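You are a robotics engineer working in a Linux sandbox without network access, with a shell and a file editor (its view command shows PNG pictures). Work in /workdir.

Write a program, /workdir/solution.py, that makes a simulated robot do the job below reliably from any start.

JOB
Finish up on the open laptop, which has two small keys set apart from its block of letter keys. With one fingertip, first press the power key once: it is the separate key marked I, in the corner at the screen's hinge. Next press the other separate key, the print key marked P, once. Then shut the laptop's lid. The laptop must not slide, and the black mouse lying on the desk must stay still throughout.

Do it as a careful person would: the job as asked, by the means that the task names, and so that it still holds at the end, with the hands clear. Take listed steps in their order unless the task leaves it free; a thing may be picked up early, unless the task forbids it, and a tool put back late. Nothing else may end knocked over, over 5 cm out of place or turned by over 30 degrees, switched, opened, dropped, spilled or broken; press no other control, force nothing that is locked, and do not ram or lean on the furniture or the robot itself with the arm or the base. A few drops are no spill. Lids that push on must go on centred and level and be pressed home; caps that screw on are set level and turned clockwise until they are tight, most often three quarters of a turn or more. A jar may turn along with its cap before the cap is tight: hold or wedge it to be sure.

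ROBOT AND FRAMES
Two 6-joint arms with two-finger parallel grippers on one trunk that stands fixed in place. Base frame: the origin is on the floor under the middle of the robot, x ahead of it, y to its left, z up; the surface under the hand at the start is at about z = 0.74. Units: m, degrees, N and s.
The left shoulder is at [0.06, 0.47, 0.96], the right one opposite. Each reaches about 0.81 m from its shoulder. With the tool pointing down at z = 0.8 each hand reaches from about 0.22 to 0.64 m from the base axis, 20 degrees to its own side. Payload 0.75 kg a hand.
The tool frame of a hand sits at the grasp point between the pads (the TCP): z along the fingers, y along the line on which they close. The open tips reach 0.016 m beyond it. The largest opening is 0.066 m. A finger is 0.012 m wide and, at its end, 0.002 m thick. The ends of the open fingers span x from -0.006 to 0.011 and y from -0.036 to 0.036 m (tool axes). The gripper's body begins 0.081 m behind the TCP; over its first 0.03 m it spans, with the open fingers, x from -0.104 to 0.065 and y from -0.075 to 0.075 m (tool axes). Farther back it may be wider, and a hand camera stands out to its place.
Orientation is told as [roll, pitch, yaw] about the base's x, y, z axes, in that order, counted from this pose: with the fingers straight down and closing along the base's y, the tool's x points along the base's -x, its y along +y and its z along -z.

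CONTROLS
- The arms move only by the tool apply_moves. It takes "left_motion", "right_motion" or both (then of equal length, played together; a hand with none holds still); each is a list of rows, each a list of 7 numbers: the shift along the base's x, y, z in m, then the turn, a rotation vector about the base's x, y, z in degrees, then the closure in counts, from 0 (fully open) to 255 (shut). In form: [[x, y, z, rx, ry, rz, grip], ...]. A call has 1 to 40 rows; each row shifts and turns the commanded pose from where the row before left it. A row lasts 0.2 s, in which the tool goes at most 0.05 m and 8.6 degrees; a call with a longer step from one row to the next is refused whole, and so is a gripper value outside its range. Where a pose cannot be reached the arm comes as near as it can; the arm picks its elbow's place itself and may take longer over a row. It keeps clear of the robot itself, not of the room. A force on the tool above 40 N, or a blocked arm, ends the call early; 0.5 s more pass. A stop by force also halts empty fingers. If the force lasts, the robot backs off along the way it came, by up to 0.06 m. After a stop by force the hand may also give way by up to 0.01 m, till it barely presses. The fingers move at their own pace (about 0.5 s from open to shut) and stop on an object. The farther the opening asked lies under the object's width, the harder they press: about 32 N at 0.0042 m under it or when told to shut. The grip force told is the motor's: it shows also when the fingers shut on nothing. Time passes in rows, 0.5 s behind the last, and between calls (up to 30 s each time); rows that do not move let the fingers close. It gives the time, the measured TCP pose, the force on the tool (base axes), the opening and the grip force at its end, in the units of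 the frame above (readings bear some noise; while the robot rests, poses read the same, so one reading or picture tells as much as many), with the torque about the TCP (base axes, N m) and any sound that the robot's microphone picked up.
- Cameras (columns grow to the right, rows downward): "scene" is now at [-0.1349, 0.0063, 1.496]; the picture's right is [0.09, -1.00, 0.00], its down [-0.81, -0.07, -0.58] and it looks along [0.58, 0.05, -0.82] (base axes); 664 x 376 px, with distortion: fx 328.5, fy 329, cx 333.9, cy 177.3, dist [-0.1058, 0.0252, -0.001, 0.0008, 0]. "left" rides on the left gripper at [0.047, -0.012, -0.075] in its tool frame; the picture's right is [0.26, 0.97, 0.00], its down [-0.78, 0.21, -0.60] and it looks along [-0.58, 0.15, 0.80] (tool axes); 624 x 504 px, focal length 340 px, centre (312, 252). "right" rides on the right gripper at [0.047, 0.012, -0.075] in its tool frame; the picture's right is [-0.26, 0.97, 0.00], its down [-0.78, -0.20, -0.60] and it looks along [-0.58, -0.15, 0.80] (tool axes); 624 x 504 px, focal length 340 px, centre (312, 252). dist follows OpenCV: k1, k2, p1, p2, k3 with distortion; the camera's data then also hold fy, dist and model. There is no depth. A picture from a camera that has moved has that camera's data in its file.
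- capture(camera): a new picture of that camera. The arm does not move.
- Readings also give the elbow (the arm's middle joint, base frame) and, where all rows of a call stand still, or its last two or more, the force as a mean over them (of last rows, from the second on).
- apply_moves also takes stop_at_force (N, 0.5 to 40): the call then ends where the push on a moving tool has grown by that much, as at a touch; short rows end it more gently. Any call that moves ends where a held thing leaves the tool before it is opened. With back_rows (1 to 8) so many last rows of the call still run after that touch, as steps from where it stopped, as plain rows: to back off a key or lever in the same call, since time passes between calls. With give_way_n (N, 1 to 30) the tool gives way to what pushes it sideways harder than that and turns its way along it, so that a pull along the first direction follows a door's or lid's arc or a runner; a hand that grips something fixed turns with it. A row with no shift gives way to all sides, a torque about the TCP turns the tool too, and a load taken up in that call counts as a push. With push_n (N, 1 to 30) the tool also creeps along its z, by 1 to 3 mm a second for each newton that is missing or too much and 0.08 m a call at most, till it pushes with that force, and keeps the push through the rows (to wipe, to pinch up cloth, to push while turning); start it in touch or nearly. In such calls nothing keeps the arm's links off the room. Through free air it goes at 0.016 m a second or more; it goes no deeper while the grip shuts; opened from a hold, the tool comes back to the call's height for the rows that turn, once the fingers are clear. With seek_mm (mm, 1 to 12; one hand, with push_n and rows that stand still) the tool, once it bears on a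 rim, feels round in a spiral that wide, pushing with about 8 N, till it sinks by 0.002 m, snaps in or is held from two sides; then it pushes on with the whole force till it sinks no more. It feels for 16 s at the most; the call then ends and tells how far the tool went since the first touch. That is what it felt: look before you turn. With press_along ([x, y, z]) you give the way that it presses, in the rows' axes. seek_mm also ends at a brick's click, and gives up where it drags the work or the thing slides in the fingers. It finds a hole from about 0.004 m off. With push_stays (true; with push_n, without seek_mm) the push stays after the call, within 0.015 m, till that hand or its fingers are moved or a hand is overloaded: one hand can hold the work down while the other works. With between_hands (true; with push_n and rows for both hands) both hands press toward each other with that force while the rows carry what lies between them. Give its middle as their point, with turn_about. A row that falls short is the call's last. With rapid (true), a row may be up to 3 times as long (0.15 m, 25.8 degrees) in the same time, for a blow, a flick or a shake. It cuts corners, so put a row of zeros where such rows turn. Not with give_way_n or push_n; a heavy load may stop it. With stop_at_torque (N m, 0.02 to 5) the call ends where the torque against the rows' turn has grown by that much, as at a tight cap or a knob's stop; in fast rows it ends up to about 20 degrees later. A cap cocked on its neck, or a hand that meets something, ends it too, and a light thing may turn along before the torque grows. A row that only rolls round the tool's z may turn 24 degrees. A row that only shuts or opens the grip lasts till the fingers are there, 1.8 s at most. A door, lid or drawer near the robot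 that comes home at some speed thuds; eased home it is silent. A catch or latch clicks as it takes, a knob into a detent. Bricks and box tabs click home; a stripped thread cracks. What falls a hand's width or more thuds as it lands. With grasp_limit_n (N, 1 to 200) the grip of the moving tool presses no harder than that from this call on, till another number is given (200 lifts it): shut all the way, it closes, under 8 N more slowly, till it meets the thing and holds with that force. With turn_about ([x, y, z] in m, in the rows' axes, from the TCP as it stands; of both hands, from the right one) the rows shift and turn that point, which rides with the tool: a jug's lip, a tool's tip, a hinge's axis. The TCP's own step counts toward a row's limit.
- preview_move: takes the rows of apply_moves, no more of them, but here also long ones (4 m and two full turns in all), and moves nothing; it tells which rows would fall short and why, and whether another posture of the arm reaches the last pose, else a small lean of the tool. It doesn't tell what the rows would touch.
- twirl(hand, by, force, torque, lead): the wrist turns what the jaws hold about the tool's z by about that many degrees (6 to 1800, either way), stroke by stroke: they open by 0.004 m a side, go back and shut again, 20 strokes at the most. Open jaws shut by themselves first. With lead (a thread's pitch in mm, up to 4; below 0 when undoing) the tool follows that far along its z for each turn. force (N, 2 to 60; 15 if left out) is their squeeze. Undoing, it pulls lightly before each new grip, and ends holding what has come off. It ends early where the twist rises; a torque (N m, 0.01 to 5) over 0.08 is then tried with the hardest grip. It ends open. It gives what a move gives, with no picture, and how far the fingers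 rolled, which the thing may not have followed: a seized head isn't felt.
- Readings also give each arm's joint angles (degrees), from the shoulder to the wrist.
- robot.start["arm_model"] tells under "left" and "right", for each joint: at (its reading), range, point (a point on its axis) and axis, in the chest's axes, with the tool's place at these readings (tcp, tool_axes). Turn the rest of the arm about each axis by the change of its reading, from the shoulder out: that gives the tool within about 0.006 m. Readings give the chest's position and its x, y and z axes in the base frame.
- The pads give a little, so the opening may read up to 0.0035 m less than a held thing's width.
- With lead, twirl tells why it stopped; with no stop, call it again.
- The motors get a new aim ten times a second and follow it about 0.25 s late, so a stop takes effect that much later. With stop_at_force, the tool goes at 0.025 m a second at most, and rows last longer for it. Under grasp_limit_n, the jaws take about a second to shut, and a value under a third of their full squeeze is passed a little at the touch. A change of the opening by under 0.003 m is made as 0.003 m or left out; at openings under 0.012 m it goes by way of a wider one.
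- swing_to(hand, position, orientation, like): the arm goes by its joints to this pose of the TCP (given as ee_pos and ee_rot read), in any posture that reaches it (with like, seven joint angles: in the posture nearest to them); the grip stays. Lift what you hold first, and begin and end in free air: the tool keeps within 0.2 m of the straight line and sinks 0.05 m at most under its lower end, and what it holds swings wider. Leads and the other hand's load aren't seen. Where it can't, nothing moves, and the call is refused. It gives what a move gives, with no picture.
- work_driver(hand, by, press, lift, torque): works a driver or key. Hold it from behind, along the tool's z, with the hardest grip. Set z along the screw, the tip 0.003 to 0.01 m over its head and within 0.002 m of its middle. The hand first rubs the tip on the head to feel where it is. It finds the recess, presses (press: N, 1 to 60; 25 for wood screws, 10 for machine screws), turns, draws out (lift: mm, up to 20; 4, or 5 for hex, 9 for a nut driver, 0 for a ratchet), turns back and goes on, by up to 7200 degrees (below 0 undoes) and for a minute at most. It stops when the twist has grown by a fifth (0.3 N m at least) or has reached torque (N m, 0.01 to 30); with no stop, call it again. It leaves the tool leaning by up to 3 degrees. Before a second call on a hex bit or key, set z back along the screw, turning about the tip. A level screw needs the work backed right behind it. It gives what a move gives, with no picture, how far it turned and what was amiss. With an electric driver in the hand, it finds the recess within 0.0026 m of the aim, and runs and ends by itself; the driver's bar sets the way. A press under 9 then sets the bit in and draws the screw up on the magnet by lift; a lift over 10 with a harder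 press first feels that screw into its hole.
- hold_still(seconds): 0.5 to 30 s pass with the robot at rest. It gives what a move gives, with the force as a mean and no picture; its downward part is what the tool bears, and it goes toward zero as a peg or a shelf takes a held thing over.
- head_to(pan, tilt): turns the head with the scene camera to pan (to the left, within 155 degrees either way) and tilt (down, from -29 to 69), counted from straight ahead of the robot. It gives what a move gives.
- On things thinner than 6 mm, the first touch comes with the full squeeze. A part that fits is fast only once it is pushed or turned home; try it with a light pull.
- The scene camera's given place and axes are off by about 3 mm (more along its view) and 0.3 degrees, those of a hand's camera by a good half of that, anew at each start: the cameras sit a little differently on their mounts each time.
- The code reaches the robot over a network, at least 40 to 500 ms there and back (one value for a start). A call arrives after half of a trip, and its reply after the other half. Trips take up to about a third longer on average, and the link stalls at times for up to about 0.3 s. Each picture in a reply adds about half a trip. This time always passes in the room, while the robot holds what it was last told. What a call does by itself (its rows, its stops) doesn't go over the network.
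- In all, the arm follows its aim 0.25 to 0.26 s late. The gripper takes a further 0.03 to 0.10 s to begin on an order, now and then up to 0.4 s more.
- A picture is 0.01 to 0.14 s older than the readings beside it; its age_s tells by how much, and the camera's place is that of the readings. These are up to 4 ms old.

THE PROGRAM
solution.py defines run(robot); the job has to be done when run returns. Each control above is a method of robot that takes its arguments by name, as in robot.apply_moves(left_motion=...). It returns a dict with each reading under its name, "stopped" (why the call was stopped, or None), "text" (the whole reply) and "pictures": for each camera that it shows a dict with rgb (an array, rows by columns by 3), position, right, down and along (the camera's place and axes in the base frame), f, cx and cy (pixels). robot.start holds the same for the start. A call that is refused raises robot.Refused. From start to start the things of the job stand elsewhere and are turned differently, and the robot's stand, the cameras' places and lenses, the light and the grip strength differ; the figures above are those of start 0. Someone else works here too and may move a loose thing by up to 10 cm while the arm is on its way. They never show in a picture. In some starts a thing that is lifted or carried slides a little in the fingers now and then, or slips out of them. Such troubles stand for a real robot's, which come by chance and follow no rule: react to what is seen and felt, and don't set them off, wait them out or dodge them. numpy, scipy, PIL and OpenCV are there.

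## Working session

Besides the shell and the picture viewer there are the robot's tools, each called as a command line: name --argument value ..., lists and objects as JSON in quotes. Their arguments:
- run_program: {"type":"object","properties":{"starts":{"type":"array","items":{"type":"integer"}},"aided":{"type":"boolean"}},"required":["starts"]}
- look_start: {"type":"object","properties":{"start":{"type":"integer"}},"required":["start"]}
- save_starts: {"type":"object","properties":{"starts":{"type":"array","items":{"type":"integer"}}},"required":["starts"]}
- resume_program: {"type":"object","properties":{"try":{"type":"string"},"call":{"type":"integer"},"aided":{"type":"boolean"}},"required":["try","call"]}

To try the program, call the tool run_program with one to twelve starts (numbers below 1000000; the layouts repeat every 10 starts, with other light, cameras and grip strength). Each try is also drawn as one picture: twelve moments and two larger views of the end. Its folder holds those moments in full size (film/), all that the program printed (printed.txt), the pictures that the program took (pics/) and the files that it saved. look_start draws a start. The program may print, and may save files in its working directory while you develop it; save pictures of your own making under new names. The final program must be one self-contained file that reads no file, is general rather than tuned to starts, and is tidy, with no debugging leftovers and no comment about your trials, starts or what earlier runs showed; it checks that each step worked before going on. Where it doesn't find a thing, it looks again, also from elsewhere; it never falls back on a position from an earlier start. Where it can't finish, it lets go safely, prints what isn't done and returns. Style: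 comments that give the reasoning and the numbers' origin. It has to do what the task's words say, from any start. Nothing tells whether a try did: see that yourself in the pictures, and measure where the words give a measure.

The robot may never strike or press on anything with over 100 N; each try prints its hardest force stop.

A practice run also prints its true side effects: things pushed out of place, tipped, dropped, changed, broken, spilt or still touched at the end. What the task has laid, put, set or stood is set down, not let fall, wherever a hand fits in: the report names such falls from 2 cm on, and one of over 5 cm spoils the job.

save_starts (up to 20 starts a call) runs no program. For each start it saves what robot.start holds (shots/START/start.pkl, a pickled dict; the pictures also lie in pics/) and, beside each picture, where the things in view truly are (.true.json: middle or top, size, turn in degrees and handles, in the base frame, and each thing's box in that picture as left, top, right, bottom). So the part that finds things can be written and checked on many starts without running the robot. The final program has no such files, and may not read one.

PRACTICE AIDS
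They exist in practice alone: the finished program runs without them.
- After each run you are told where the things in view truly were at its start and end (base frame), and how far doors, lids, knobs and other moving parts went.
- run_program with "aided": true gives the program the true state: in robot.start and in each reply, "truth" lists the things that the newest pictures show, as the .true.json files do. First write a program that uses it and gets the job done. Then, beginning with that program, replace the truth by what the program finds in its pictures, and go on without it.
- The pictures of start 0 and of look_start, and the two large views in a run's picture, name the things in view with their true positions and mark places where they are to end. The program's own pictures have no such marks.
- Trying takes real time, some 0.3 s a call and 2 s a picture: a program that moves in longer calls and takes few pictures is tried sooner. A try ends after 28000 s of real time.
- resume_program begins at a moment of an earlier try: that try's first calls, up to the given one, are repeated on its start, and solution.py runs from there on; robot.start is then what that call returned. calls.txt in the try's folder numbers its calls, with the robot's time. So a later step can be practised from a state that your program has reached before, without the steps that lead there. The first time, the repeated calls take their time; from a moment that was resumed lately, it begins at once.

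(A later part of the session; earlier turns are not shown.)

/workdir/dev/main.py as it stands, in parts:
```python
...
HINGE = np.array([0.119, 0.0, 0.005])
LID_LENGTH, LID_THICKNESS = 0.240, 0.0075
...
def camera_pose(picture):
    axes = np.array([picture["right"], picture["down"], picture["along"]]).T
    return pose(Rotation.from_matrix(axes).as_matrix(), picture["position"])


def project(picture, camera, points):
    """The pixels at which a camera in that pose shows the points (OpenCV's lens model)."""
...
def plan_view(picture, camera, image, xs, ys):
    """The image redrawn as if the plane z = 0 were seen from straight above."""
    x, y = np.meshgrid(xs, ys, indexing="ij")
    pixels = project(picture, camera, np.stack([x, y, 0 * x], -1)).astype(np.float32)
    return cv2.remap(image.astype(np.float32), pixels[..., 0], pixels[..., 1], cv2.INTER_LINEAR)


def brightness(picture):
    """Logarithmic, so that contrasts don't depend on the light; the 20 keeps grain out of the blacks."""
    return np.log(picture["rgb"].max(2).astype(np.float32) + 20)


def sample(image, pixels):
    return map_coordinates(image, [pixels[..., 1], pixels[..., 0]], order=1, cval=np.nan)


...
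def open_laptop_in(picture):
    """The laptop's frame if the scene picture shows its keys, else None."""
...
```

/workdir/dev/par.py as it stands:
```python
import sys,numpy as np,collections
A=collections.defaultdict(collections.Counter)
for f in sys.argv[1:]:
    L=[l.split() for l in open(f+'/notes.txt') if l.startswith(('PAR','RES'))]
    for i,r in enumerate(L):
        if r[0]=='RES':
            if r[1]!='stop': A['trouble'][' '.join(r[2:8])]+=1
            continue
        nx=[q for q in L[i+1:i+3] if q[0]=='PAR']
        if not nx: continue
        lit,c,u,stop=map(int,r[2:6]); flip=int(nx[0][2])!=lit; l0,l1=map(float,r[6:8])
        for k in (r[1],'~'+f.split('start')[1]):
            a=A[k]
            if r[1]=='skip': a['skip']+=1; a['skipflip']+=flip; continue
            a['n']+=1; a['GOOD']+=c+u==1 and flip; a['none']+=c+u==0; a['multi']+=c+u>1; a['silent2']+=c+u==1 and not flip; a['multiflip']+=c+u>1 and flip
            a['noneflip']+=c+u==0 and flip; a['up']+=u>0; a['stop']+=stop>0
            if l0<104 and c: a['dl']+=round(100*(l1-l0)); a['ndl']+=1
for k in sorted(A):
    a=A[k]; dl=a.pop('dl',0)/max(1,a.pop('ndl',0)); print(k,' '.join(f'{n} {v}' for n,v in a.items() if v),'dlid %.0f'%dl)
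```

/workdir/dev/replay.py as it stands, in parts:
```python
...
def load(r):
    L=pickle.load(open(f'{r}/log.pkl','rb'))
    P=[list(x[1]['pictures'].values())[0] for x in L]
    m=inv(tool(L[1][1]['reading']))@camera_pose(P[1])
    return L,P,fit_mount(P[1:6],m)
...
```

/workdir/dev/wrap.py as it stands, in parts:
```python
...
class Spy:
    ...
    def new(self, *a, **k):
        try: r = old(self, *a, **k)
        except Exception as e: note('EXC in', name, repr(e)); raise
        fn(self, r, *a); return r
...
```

View /workdir/runs/022_start4/film.png

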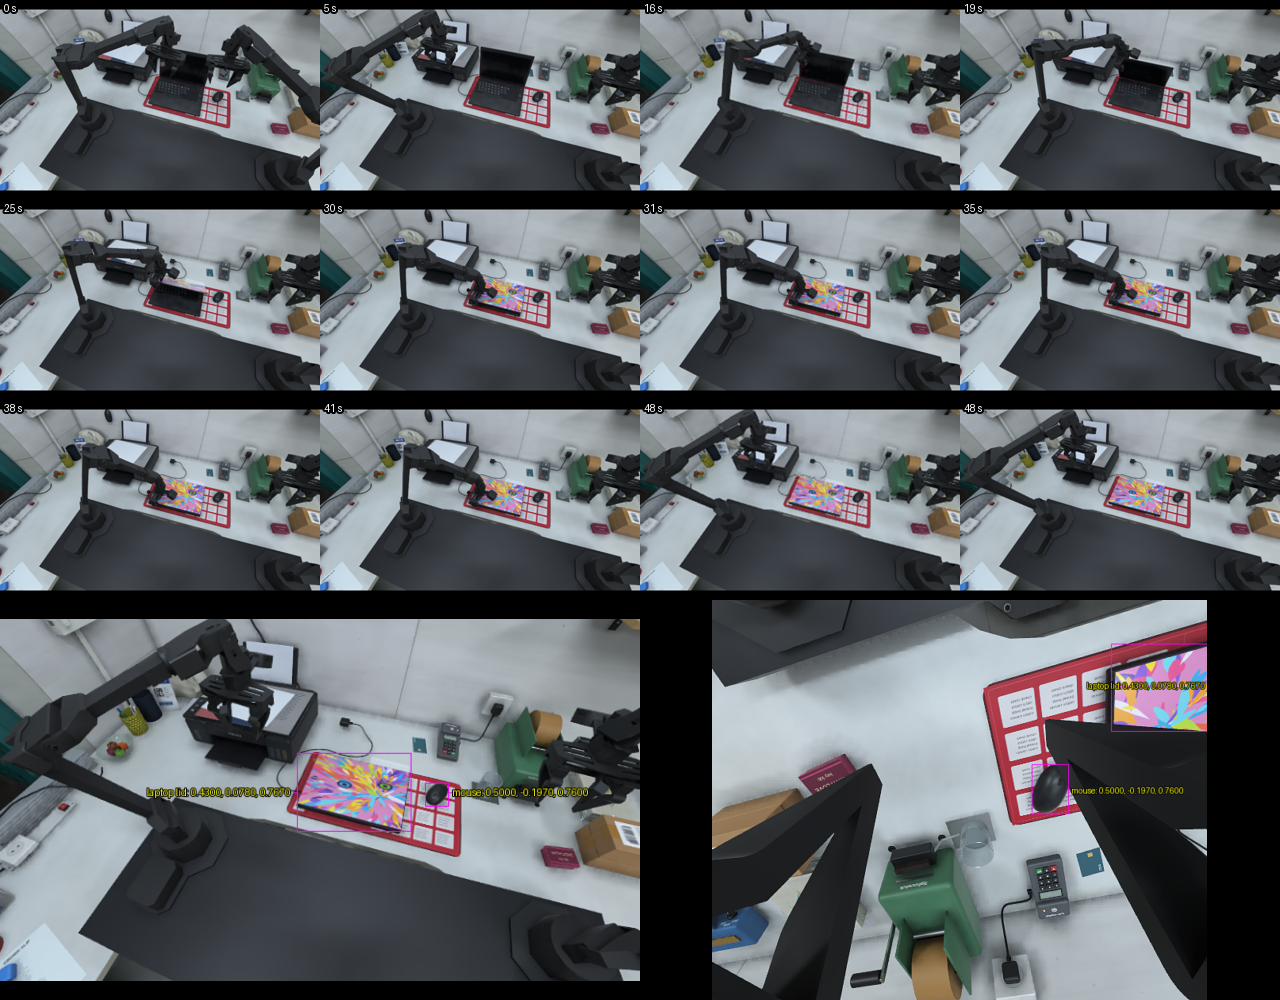

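```bash
cd /workdir; sed -n 143,158p dev/main_old.py; sed -n 442,520p dev/main_old.py; cat runs/022_start4/notes.txt | head -24; ls runs/023_start4/pics | tail -12; ls runs/023_start8/pics | tail -6
```

```text
def lid_angle_in(picture, camera, angles, ys, clear=None, signed=True):
    image = brightness(picture)
    if clear is not None:
        image[~clear] = np.nan
    scores = []
    for angle in angles:
        edge, beyond, within = (project(picture, camera, [on_lid(a, r, y) for y in ys])
                                for a, r in ((angle, LID_LENGTH), (angle + 1, LID_LENGTH), (angle, 0.0)))
        along = (edge[-1] - edge[0]) / norm(edge[-1] - edge[0])
        across = np.array([along[1], -along[0]])
        across *= 1.5 * np.sign(across @ (beyond - edge).mean(0))
        step = sample(image, edge + across) - sample(image, edge - across)
        scores.append(np.nan_to_num(np.clip(step, -0.6, 0.6)).mean())
    return angles[np.argmax(scores)], max(scores)


def lid_tool(hand, laptop, lean):
    toward = (laptop[:3, :3].T @ (carry(laptop, HINGE) - hand.shoulder))
    axis = np.cross(toward, UP)
    return laptop[:3, :3] @ spin(axis / norm(axis) * np.radians(lean)) @ turn("z", -90 * hand.sign) @ FINGERS_DOWN


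def shut_lid(robot, hands):
    laptop, lid = find_laptop(robot), 100
    hand = min(hands, key=lambda h: norm(h.shoulder - carry(laptop, HINGE)))
    tip = FINGERTIP * [1, hand.sign, 1]

    def tool(angle, lean, y, radius=PUSH_RADIUS, behind=LID_BACK):
        return placed(lid_tool(hand, laptop, lean), tip, carry(laptop, on_lid(angle, radius, y, behind)))

    def entry(lean, y):
        rotation = lid_tool(hand, laptop, lean)
        edge = carry(laptop, on_lid(lid, LID_LENGTH, y))
        return placed(rotation, tip * [1, 0.4, 1] - [0, 0, 0.035], edge)

    choices = [(lean, hand.sign * y) for lean in (10, 15, 20, 25, 30) for y in (0.04, 0.07, 0.10)]
    lean, y = next((c for c in choices if hand.reaches(shifted(entry(*c), UP * 0.04))), choices[-1])
    note('lean', lean, y)

    def above(height):
        return entry(lean, y) @ pose(position=[0, 0, -height])

    hand.move(shifted(above(0.11), laptop[:3, :3] @ [-0.12, 0, 0]), above(0.11), above(0.07))
    picture = hand.picture()
    seen, score = lid_angle_in(picture, inv(laptop) @ camera_pose(picture), np.arange(lid - 8, lid + 8, 0.1),
                               y - hand.sign * np.linspace(-0.03, 0.12, 60), clear_of_fingers(picture, hand.mount))
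    note('lid from hand', seen, score, 'lag', (hand.measured()[:3, 3] - hand.aim[:3, 3]) * 1e3)
    lid = seen
    lag = hand.measured()[:3, 3] - hand.aim[:3, 3]
    hand.move(shifted(above(0.05), -lag), shifted(above(0), -lag), step=0.012)
    hand.picture()
    start = carry(inv(laptop) @ hand.aim, tip) - HINGE
    start = np.degrees(np.arctan2(start[2], -start[0])) - 2
    note('start', start, 'lag', (hand.measured()[:3, 3] - hand.aim[:3, 3]) * 1e3)
    for chunk in np.array_split(np.arange(start - 2, 4, -2.0), 6):
        hand.move(*(tool(a, lean * np.clip((a - 20) / 70, 0, 1), y) for a in chunk), step=0.02)
        scene_picture(robot)
        t = carry(inv(laptop) @ hand.measured(), tip) - HINGE
        note('arc', chunk[-1], 'r', norm(t[[0, 2]]) * 1e3, np.degrees(np.arctan2(t[2], -t[0])), 'lag', (hand.measured()[:3, 3] - hand.aim[:3, 3]) * 1e3, hand.reading[f"{hand.side}_wrist_force"])
    for _ in range(20):
        before = hand.measured()[2, 3]
        hand.move(shifted(hand.aim, -0.003 * UP), step=0.001)
        force = hand.reading[f"{hand.side}_wrist_force"][2]
        scene_picture(robot)
        note('home', (before - hand.measured()[2, 3]) * 1e3, force, (carry(inv(laptop) @ hand.measured(), tip)[2] - HINGE[2] - LID_BACK) * 1e3)
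        if before - hand.measured()[2, 3] < 0.001 and force > 8:
            break
    hand.park()
    scene_picture(robot)


def run(robot):
    hands = left, right = Hand(robot, "left"), Hand(robot, "right")
    for hand in hands:
        hand.park()
    presser = KeyPresser(right)
    presser.approach()
    presser.press(POWER_KEY)
    presser.press(PRINT_KEY)
    right.park()
    shut_lid(robot, hands)
  #0 scene keys 0.00 0.00 lid 100.20 None [0.501, -0.194, 0.76]
scene 0.89 [0.4 0.1 0.8] 0
lean 25 0.10
  #1 left keys 0.00 0.00 lid 100.20 [0.43, 0.08, 0.751] [0.501, -0.194, 0.76]
lid from hand 106.50 0.08 lag [-0.5  1.9  4.9]
  #2 left keys 0.00 0.00 lid 102.60 [0.43, 0.08, 0.751] [0.501, -0.195, 0.76]
start 116.33 lag [-3.   5.3  0.1]
  #3 scene keys 0.00 0.00 lid 92.50 [0.429, 0.079, 0.751] [0.498, -0.196, 0.76]
arc 96.33 r 181.33 99.71 lag [  0.7   6.6 -21.8] [22.8, -9.8, -0.2]
  #4 scene keys 0.00 0.00 lid 75.40 [0.429, 0.079, 0.751] [0.498, -0.196, 0.76]
arc 76.33 r 187.53 78.37 lag [  3.6   5.7 -15.4] [19.5, -8.9, -3.8]
  #5 scene keys 0.00 0.00 lid 56.80 [0.429, 0.079, 0.751] [0.498, -0.197, 0.76]
arc 58.33 r 196.16 59.57 lag [ 2.3  4.4 -7.7] [13.7, -8.4, -3.4]
  #6 scene keys 0.00 0.00 lid 38.70 [0.429, 0.079, 0.751] [0.499, -0.197, 0.76]
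arc 40.33 r 201.04 41.07 lag [ 0.3  5.4 -4.9] [12.8, -9.6, -1.2]
  #7 scene keys 0.00 0.00 lid 24.10 [0.429, 0.079, 0.751] [0.499, -0.197, 0.76]
arc 22.33 r 208.16 26.17 lag [0.2 4.3 7.7] [3.1, -1.8, 7.0]
  #8 scene keys 0.00 0.00 lid 6.20 [0.429, 0.079, 0.751] [0.499, -0.197, 0.76]
arc 4.33 r 206.82 8.17 lag [-0.6  4.5  7.1] [2.8, -1.9, 7.2]
  #9 scene keys 0.00 0.00 lid 5.00 [0.429, 0.079, 0.75] [0.499, -0.197, 0.76]
home 4.00 5.40 17.77
  #10 scene keys 0.00 0.00 lid 4.20 [0.429, 0.079, 0.751] [0.499, -0.197, 0.76]
home 3.10 6.50 14.67
  #11 scene keys 0.00 0.00 lid 3.40 [0.429, 0.079, 0.751] [0.499, -0.197, 0.76]
042_right.json
042_right.png
044_right.json
044_right.png
046_right.json
046_right.png
052_scene.json
052_scene.png
054_left.json
054_left.png
058_left.json
058_left.png
045_right.json
045_right.png
051_scene.json
051_scene.png
053_left.json
053_left.png
```

```bash
cd /workdir; python -c "
from PIL import Image
fs=['runs/023_start4/pics/054_left.png','runs/023_start4/pics/058_left.png','runs/023_start8/pics/053_left.png','runs/023_start4/pics/052_scene.png']
W=Image.new('RGB',(1288,1008))
for i,f in enumerate(fs): W.paste(Image.open(f),((i%2)*624,(i//2)*504))
W.save('dev/t.png')"
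```

```text
(no output)
```

View /workdir/dev/t.png

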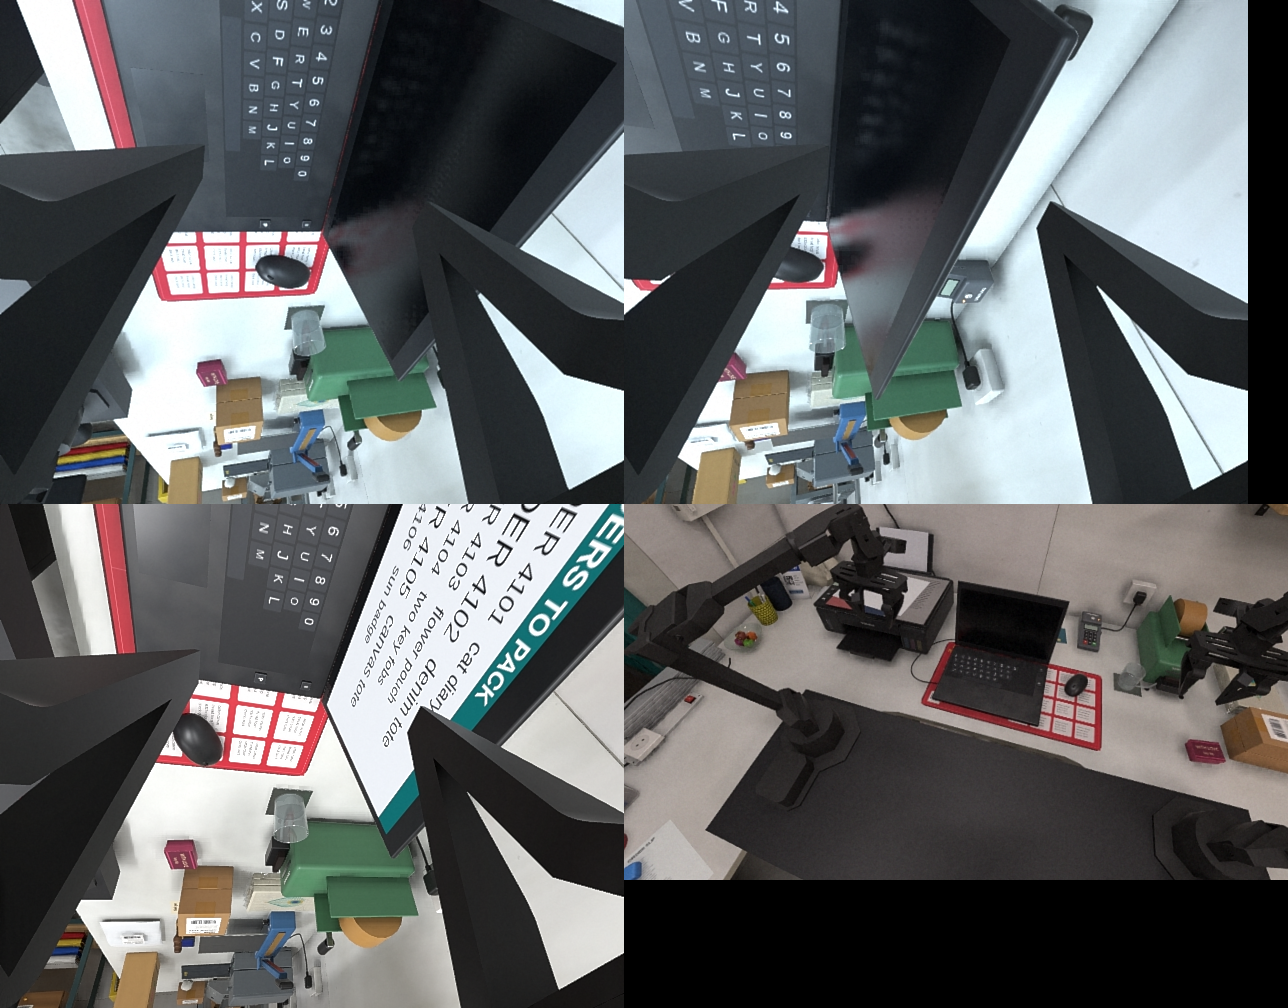

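```bash
cd /workdir; cat > dev/t5.py <<'EOF'
import sys,pickle,json,glob
sys.path.insert(0,'dev')
from main import *
def on_lid(angle, radius, y, behind=LID_THICKNESS):
    c, s = np.cos(np.radians(angle)), np.sin(np.radians(angle))
    return HINGE + np.stack(np.broadcast_arrays(behind * s - radius * c, y, behind * c + radius * s), -1)
def scores(picture,camera,angles,clear=True,L=LID_LENGTH,w=2,skews=np.linspace(-3,3,13)):
    image = np.where(clear, brightness(picture), np.nan)
    ys=np.linspace(-0.16,0.16,80)
    a=angles[:,None,None]+skews[:,None]*ys/0.16
    edge,beyond=project(picture,camera,on_lid(a,L,ys)),project(picture,camera,on_lid(a+1,L,ys))
    along=edge[...,-1:,:]-edge[...,:1,:]
    across=along[...,::-1]*[1,-1]
    across=across*((beyond-edge)*across).sum(-1,keepdims=True)
    across=w*across/norm(across,axis=-1,keepdims=True)
    step=np.clip(sample(image,edge+across)-sample(image,edge-across),-0.5,0.5)
    return np.nansum(step,-1)/np.maximum(np.isfinite(step).sum(-1),20)
if __name__=='__main__':
  A=np.arange(50,130,0.25)
  for s in range(0,40):
    d=pickle.load(open(f'shots/{s}/start.pkl','rb'))
    if s>3: break
  for f in sorted(glob.glob('runs/02[2-9]*/log.pkl')+glob.glob('runs/03*/log.pkl')):
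    for cam,rep in pickle.load(open(f,'rb')):
        if cam!='scene': continue
        p=rep['pictures']['scene']; lap=open_laptop_in(p)
        T={t['name']:t for t in rep.get('truth',[])}
        if lap is None: continue
        S=scores(p,inv(lap)@camera_pose(p),A,w=1.5,skews=np.zeros(1)).max(1)
        pk=[(A[i],round(S[i],2)) for i in range(1,len(A)-1) if S[i]>0.2 and S[i]==S[max(0,i-12):i+12].max()]
        print(f[5:16],T.get('laptop lid',{}).get('now'),pk)
EOF
python dev/t5.py | sed 's/np.float64//g;s/np.float32//g'
```

```text
022_start1/ 100.2 [((89.5), (0.39)), ((96.5), (0.5)), ((96.75), (0.5)), ((97.0), (0.5)), ((97.25), (0.5)), ((97.5), (0.5)), ((97.75), (0.5)), ((98.0), (0.5)), ((98.25), (0.5)), ((98.5), (0.5)), ((98.75), (0.5)), ((99.0), (0.5)), ((99.25), (0.5)), ((99.5), (0.5)), ((99.75), (0.5)), ((100.0), (0.5))]
022_start1/ 87.9 [((85.25), (0.4))]
022_start1/ 70.4 [((68.0), (0.39))]
022_start1/ 52.2 [((51.25), (0.41))]
022_start3/ 100.1 [((90.0), (0.45)), ((98.0), (0.5)), ((98.25), (0.5)), ((98.5), (0.5)), ((98.75), (0.5)), ((99.0), (0.5)), ((99.25), (0.5)), ((99.5), (0.5)), ((99.75), (0.5)), ((100.0), (0.5)), ((100.25), (0.5)), ((100.5), (0.5)), ((100.75), (0.5)), ((101.0), (0.5)), ((101.25), (0.5))]
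022_start3/ 90.3 [((89.75), (0.41))]
022_start3/ 71.8 [((70.75), (0.42))]
022_start3/ 53.1 [((52.25), (0.42))]
022_start4/ 100.2 [((88.75), (0.43)), ((96.0), (0.5)), ((96.25), (0.5)), ((96.5), (0.5)), ((96.75), (0.5)), ((97.0), (0.5)), ((97.25), (0.5)), ((97.5), (0.5)), ((97.75), (0.5)), ((98.0), (0.5)), ((98.25), (0.5)), ((98.5), (0.5)), ((98.75), (0.5)), ((99.0), (0.5)), ((99.25), (0.5)), ((99.5), (0.5)), ((99.75), (0.5)), ((100.0), (0.5)), ((100.25), (0.5)), ((100.5), (0.5)), ((100.75), (0.5))]
022_start4/ 92.5 [((89.75), (0.34))]
022_start4/ 75.4 [((73.5), (0.42))]
022_start4/ 56.8 [((55.5), (0.42))]
023_start2/ 100.2 [((89.5), (0.37)), ((96.5), (0.5)), ((96.75), (0.5)), ((97.0), (0.5)), ((97.25), (0.5)), ((97.5), (0.5)), ((97.75), (0.5)), ((98.0), (0.5)), ((98.25), (0.5)), ((98.5), (0.5)), ((98.75), (0.5)), ((99.0), (0.5)), ((99.25), (0.5)), ((99.5), (0.5)), ((99.75), (0.5)), ((100.0), (0.5)), ((100.25), (0.5))]
023_start2/ 101.0 [((50.75), (0.4)), ((97.0), (0.5)), ((97.25), (0.5)), ((97.5), (0.5)), ((97.75), (0.5)), ((98.0), (0.5)), ((98.25), (0.5)), ((98.5), (0.5)), ((98.75), (0.5)), ((99.0), (0.5)), ((99.25), (0.5)), ((99.5), (0.5)), ((99.75), (0.5)), ((100.0), (0.5)), ((100.25), (0.5)), ((100.5), (0.5)), ((100.75), (0.5)), ((101.0), (0.5)), ((101.25), (0.5))]
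023_start4/ 100.2 [((88.75), (0.42)), ((96.0), (0.5)), ((96.25), (0.5)), ((96.5), (0.5)), ((96.75), (0.5)), ((97.0), (0.5)), ((97.25), (0.5)), ((97.5), (0.5)), ((97.75), (0.5)), ((98.0), (0.5)), ((98.25), (0.5)), ((98.5), (0.5)), ((98.75), (0.5)), ((99.0), (0.5)), ((99.25), (0.5)), ((99.5), (0.5)), ((99.75), (0.5)), ((100.0), (0.5)), ((100.25), (0.5)), ((100.5), (0.5)), ((100.75), (0.5))]
023_start4/ 100.6 [((88.75), (0.43)), ((96.5), (0.5)), ((96.75), (0.5)), ((97.0), (0.5)), ((97.25), (0.5)), ((97.5), (0.5)), ((97.75), (0.5)), ((98.0), (0.5)), ((98.25), (0.5)), ((98.5), (0.5)), ((98.75), (0.5)), ((99.0), (0.5)), ((99.25), (0.5)), ((99.5), (0.5)), ((99.75), (0.5)), ((100.0), (0.5)), ((100.25), (0.5)), ((100.5), (0.5)), ((100.75), (0.5)), ((101.0), (0.5)), ((101.25), (0.5)), ((101.5), (0.5))]
023_start8/ 100.2 [((89.75), (0.39)), ((97.5), (0.5)), ((97.75), (0.5)), ((98.0), (0.5)), ((98.25), (0.5)), ((98.5), (0.5)), ((98.75), (0.5)), ((99.0), (0.5)), ((99.25), (0.5)), ((99.5), (0.5)), ((99.75), (0.5)), ((100.0), (0.5)), ((100.25), (0.5))]
023_start8/ 100.6 [((51.0), (0.39)), ((97.75), (0.5)), ((98.0), (0.5)), ((98.25), (0.5)), ((98.5), (0.5)), ((98.75), (0.5)), ((99.0), (0.5)), ((99.25), (0.5)), ((99.5), (0.5)), ((99.75), (0.5)), ((100.0), (0.5)), ((100.25), (0.5)), ((100.5), (0.5)), ((100.75), (0.5))]
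024_start23 100.1 [((89.75), (0.4)), ((97.25), (0.5)), ((97.5), (0.5)), ((97.75), (0.5)), ((98.0), (0.5)), ((98.25), (0.5)), ((98.5), (0.5)), ((98.75), (0.5)), ((99.0), (0.5)), ((99.25), (0.5)), ((99.5), (0.5)), ((99.75), (0.5)), ((100.0), (0.5)), ((100.25), (0.5)), ((100.5), (0.5)), ((100.75), (0.5)), ((101.0), (0.5)), ((101.25), (0.5)), ((101.5), (0.5))]
024_start31 100.2 [((90.0), (0.38)), ((97.75), (0.5)), ((98.0), (0.5)), ((98.25), (0.5)), ((98.5), (0.5)), ((98.75), (0.5)), ((99.0), (0.5)), ((99.25), (0.5)), ((99.5), (0.5)), ((99.75), (0.5)), ((100.0), (0.5))]
026_start23 100.1 [((89.75), (0.4)), ((97.25), (0.5)), ((97.5), (0.5)), ((97.75), (0.5)), ((98.0), (0.5)), ((98.25), (0.5)), ((98.5), (0.5)), ((98.75), (0.5)), ((99.0), (0.5)), ((99.25), (0.5)), ((99.5), (0.5)), ((99.75), (0.5)), ((100.0), (0.5)), ((100.25), (0.5)), ((100.5), (0.5)), ((100.75), (0.5)), ((101.0), (0.5)), ((101.25), (0.5)), ((101.5), (0.5))]
027_start12 104.6 [((92.75), (0.45)), ((101.25), (0.5)), ((101.5), (0.5)), ((101.75), (0.5)), ((102.0), (0.5)), ((102.25), (0.5)), ((102.5), (0.5)), ((102.75), (0.5)), ((103.0), (0.5)), ((103.25), (0.5)), ((103.5), (0.5)), ((103.75), (0.5)), ((104.0), (0.5)), ((104.25), (0.5)), ((104.5), (0.5)), ((104.75), (0.5)), ((105.0), (0.5)), ((105.25), (0.5)), ((105.5), (0.5))]
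027_start2/ 103.6 [((91.75), (0.44)), ((99.5), (0.5)), ((99.75), (0.5)), ((100.0), (0.5)), ((100.25), (0.5)), ((100.5), (0.5)), ((100.75), (0.5)), ((101.0), (0.5)), ((101.25), (0.5)), ((101.5), (0.5)), ((101.75), (0.5)), ((102.0), (0.5)), ((102.25), (0.5)), ((102.5), (0.5)), ((102.75), (0.5)), ((103.0), (0.5)), ((103.25), (0.5)), ((103.5), (0.5)), ((103.75), (0.5)), ((104.0), (0.5))]
027_start22 105.0 [((93.25), (0.45)), ((101.0), (0.5)), ((101.25), (0.5)), ((101.5), (0.5)), ((101.75), (0.5)), ((102.0), (0.5)), ((102.25), (0.5)), ((102.5), (0.5)), ((102.75), (0.5)), ((103.0), (0.5)), ((103.25), (0.5)), ((103.5), (0.5)), ((103.75), (0.5)), ((104.0), (0.5)), ((104.25), (0.5)), ((104.5), (0.5)), ((104.75), (0.5)), ((105.0), (0.5)), ((105.25), (0.5)), ((105.5), (0.5)), ((105.75), (0.5)), ((106.0), (0.5)), ((106.25), (0.5))]
027_start22 105.0 [((92.75), (0.45)), ((100.75), (0.5)), ((101.0), (0.5)), ((101.25), (0.5)), ((101.5), (0.5)), ((101.75), (0.5)), ((102.0), (0.5)), ((102.25), (0.5)), ((102.5), (0.5)), ((102.75), (0.5)), ((103.0), (0.5)), ((103.25), (0.5)), ((103.5), (0.5)), ((103.75), (0.5)), ((104.0), (0.5)), ((104.25), (0.5)), ((104.5), (0.5)), ((104.75), (0.5)), ((105.0), (0.5)), ((105.25), (0.5)), ((105.5), (0.5)), ((105.75), (0.5))]
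027_start32 105.0 [((92.75), (0.42)), ((100.5), (0.5)), ((100.75), (0.5)), ((101.0), (0.5)), ((101.25), (0.5)), ((101.5), (0.5)), ((101.75), (0.5)), ((102.0), (0.5)), ((102.25), (0.5)), ((102.5), (0.5)), ((102.75), (0.5)), ((103.0), (0.5)), ((103.25), (0.5)), ((103.5), (0.5)), ((103.75), (0.5)), ((104.0), (0.5)), ((104.25), (0.5)), ((104.5), (0.5)), ((104.75), (0.5)), ((105.0), (0.5)), ((105.25), (0.5)), ((105.5), (0.5)), ((105.75), (0.5))]
029_start1/ 104.1 [((94.5), (0.39)), ((108.5), (0.5))]
029_start1/ 104.1 [((94.5), (0.39)), ((108.5), (0.5))]
029_start1/ 104.1 [((94.5), (0.39)), ((108.5), (0.5))]
029_start1/ 104.1 [((94.25), (0.39)), ((108.5), (0.5))]
029_start1/ 104.1 [((94.75), (0.39)), ((109.5), (0.5))]
029_start1/ 104.1 [((94.5), (0.39)), ((108.5), (0.5))]
029_start1/ 104.1 [((94.25), (0.39)), ((109.25), (0.5))]
029_start1/ 104.1 [((94.25), (0.39)), ((108.5), (0.5))]
029_start1/ 104.1 [((94.75), (0.4)), ((109.5), (0.5))]
029_start1/ 104.1 [((94.5), (0.4)), ((108.5), (0.5))]
```

```bash
cd /workdir; python dev/par.py runs/031_* ; for r in 024 025 026 027 028 029 030; do d=$(ls -d runs/${r}_* | head -1); echo "== $r"; awk '/^STARTS=/{f=1;next} /development wrapper/{f=0} f' $d/solution.py | cut -c1-260 | head -14; done
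```

```text
f15 n 165 GOOD 143 multi 14 silent2 8 multiflip 5 stop 2 dlid 56
f9 n 160 GOOD 130 multi 22 silent2 8 multiflip 11 stop 1 dlid 29
f9g n 163 GOOD 139 multi 13 silent2 11 multiflip 4 stop 1 dlid 59
f9r n 162 GOOD 133 multi 18 silent2 11 multiflip 3 dlid 34
skip skip 99 dlid 0
slowg n 160 GOOD 122 multi 29 silent2 9 multiflip 8 up 1 dlid 49
trouble the keys are not where they 3 dlid 0
v25 n 156 GOOD 124 none 1 multi 18 silent2 13 multiflip 7 noneflip 1 dlid 43
~1 n 82 GOOD 72 multi 8 silent2 2 multiflip 3 skip 6 dlid 41
~11 n 84 GOOD 72 multi 7 silent2 5 multiflip 4 skip 5 dlid 39
~14 n 70 GOOD 54 none 1 multi 5 silent2 10 multiflip 3 noneflip 1 skip 18 dlid 44
~19 n 87 GOOD 71 multi 13 silent2 3 multiflip 5 skip 2 dlid 56
~21 n 83 GOOD 74 multi 7 silent2 2 multiflip 3 skip 6 dlid 32
~24 n 81 GOOD 65 multi 12 silent2 4 multiflip 3 skip 8 dlid 55
~29 n 87 GOOD 72 multi 10 silent2 5 multiflip 3 skip 2 dlid 54
~31 n 85 GOOD 65 multi 14 silent2 6 multiflip 3 skip 4 dlid 40
~34 n 75 GOOD 63 multi 9 silent2 3 multiflip 4 up 1 stop 1 skip 13 dlid 55
~39 n 83 GOOD 72 multi 8 silent2 3 stop 2 skip 6 dlid 43
~4 n 69 GOOD 53 multi 7 silent2 9 multiflip 2 skip 20 dlid 56
~9 n 80 GOOD 58 multi 14 silent2 8 multiflip 5 stop 1 skip 9 dlid 54
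== 024
S = dict(slow=(0.003, slow(0.007)))
PLAN = [[(str(o), dict(strokes=S, blocks=2, count=15, **o))] for o in (
  {}, dict(rot=[25,-25,12]), dict(rot=[25,-8,5]), dict(rot=[35,-25,0]), dict(rot=[12,-12,12]), dict(rot=[12,-25,30]),
  dict(rot=[12,-25,-20]), dict(rot=[20,-35,12]), dict(off=[3,0]), dict(off=[-3,0]), dict(off=[0,3]), dict(off=[0,-3]))]


== 025
S = {f'g{g}o{o}': (g / 1000, fast(o / 1000)) for g in (5, 15, 30) for o in (6, 10, 15)}
PLAN = [[(k, dict(strokes=S, blocks=30, count=9, key=k))] for k in 'IPIPIP']


== 026
S = dict(slow=(0.003, slow(0.007)), fast=(0.005, fast(0.008)))
PLAN = [[(str(l), dict(strokes=S, blocks=6, count=12, key='I', load=l))] for l in
  ((-0.10, 0.125, 0.006), (-0.10, 0.125, 0.018), (-0.10, 0.125, 0.033), (-0.04, 0.125, 0.018))]


== 027
S = dict(slow=slow(0.007))
PLAN = [[('A', dict(strokes=S, count=150, key='P', x=(-13, 13), y=(-10, 10)))]] * 4


== 028
S = dict(fast=fast(0.009))
C = ((-4.5, 1.5), (1.5, 7.5))
B = [C, ((-3, 0), (-7, -1)), C, ((-3, 0), (10, 16)), C, ((-14, -7), (3, 6)), C, ((4, 11), (3, 6)), C, C]
I = ('I', dict(strokes=S, count=30, key='I', boxes=B))
Pk = ('P15', dict(strokes=S, count=30, key='P', boxes=B, rot=[12, -15, 12]))
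PLAN = [[I, Pk]] * 12


== 029
S = dict(Ns=(None, .001, slow(0.008)), Vs=((0, 0), .001, slow(0.008)), Os=((-.2, -.25), .001, slow(0.008)), Nf=(None, .002, fast(0.009)), Vf=((0, 0), .002, fast(0.009)), T=(None, .002, tap(0.028)))
I = ('I', dict(strokes=S, count=72, key='I'))
Pk = ('P15', dict(strokes=S, count=72, key='P', rot=[12, -15, 12]))
PLAN = [[I, Pk], [Pk, I]] * 6


== 030
S = dict(S=(-0.0005, 0.0007, 6), C=(-0.0005, 0.001, 0), C2=(-0.0005, 0.001, 0), H2=(0.002, 0.0015, 0), H3=(0.003, 0.0015, 0), H2b=(0.002, 0.0015, 0), H3b=(0.003, 0.0015, 0))
I = ('I', dict(strokes=S, count=84, key='I'))
PLAN = [[I]] * 12
```

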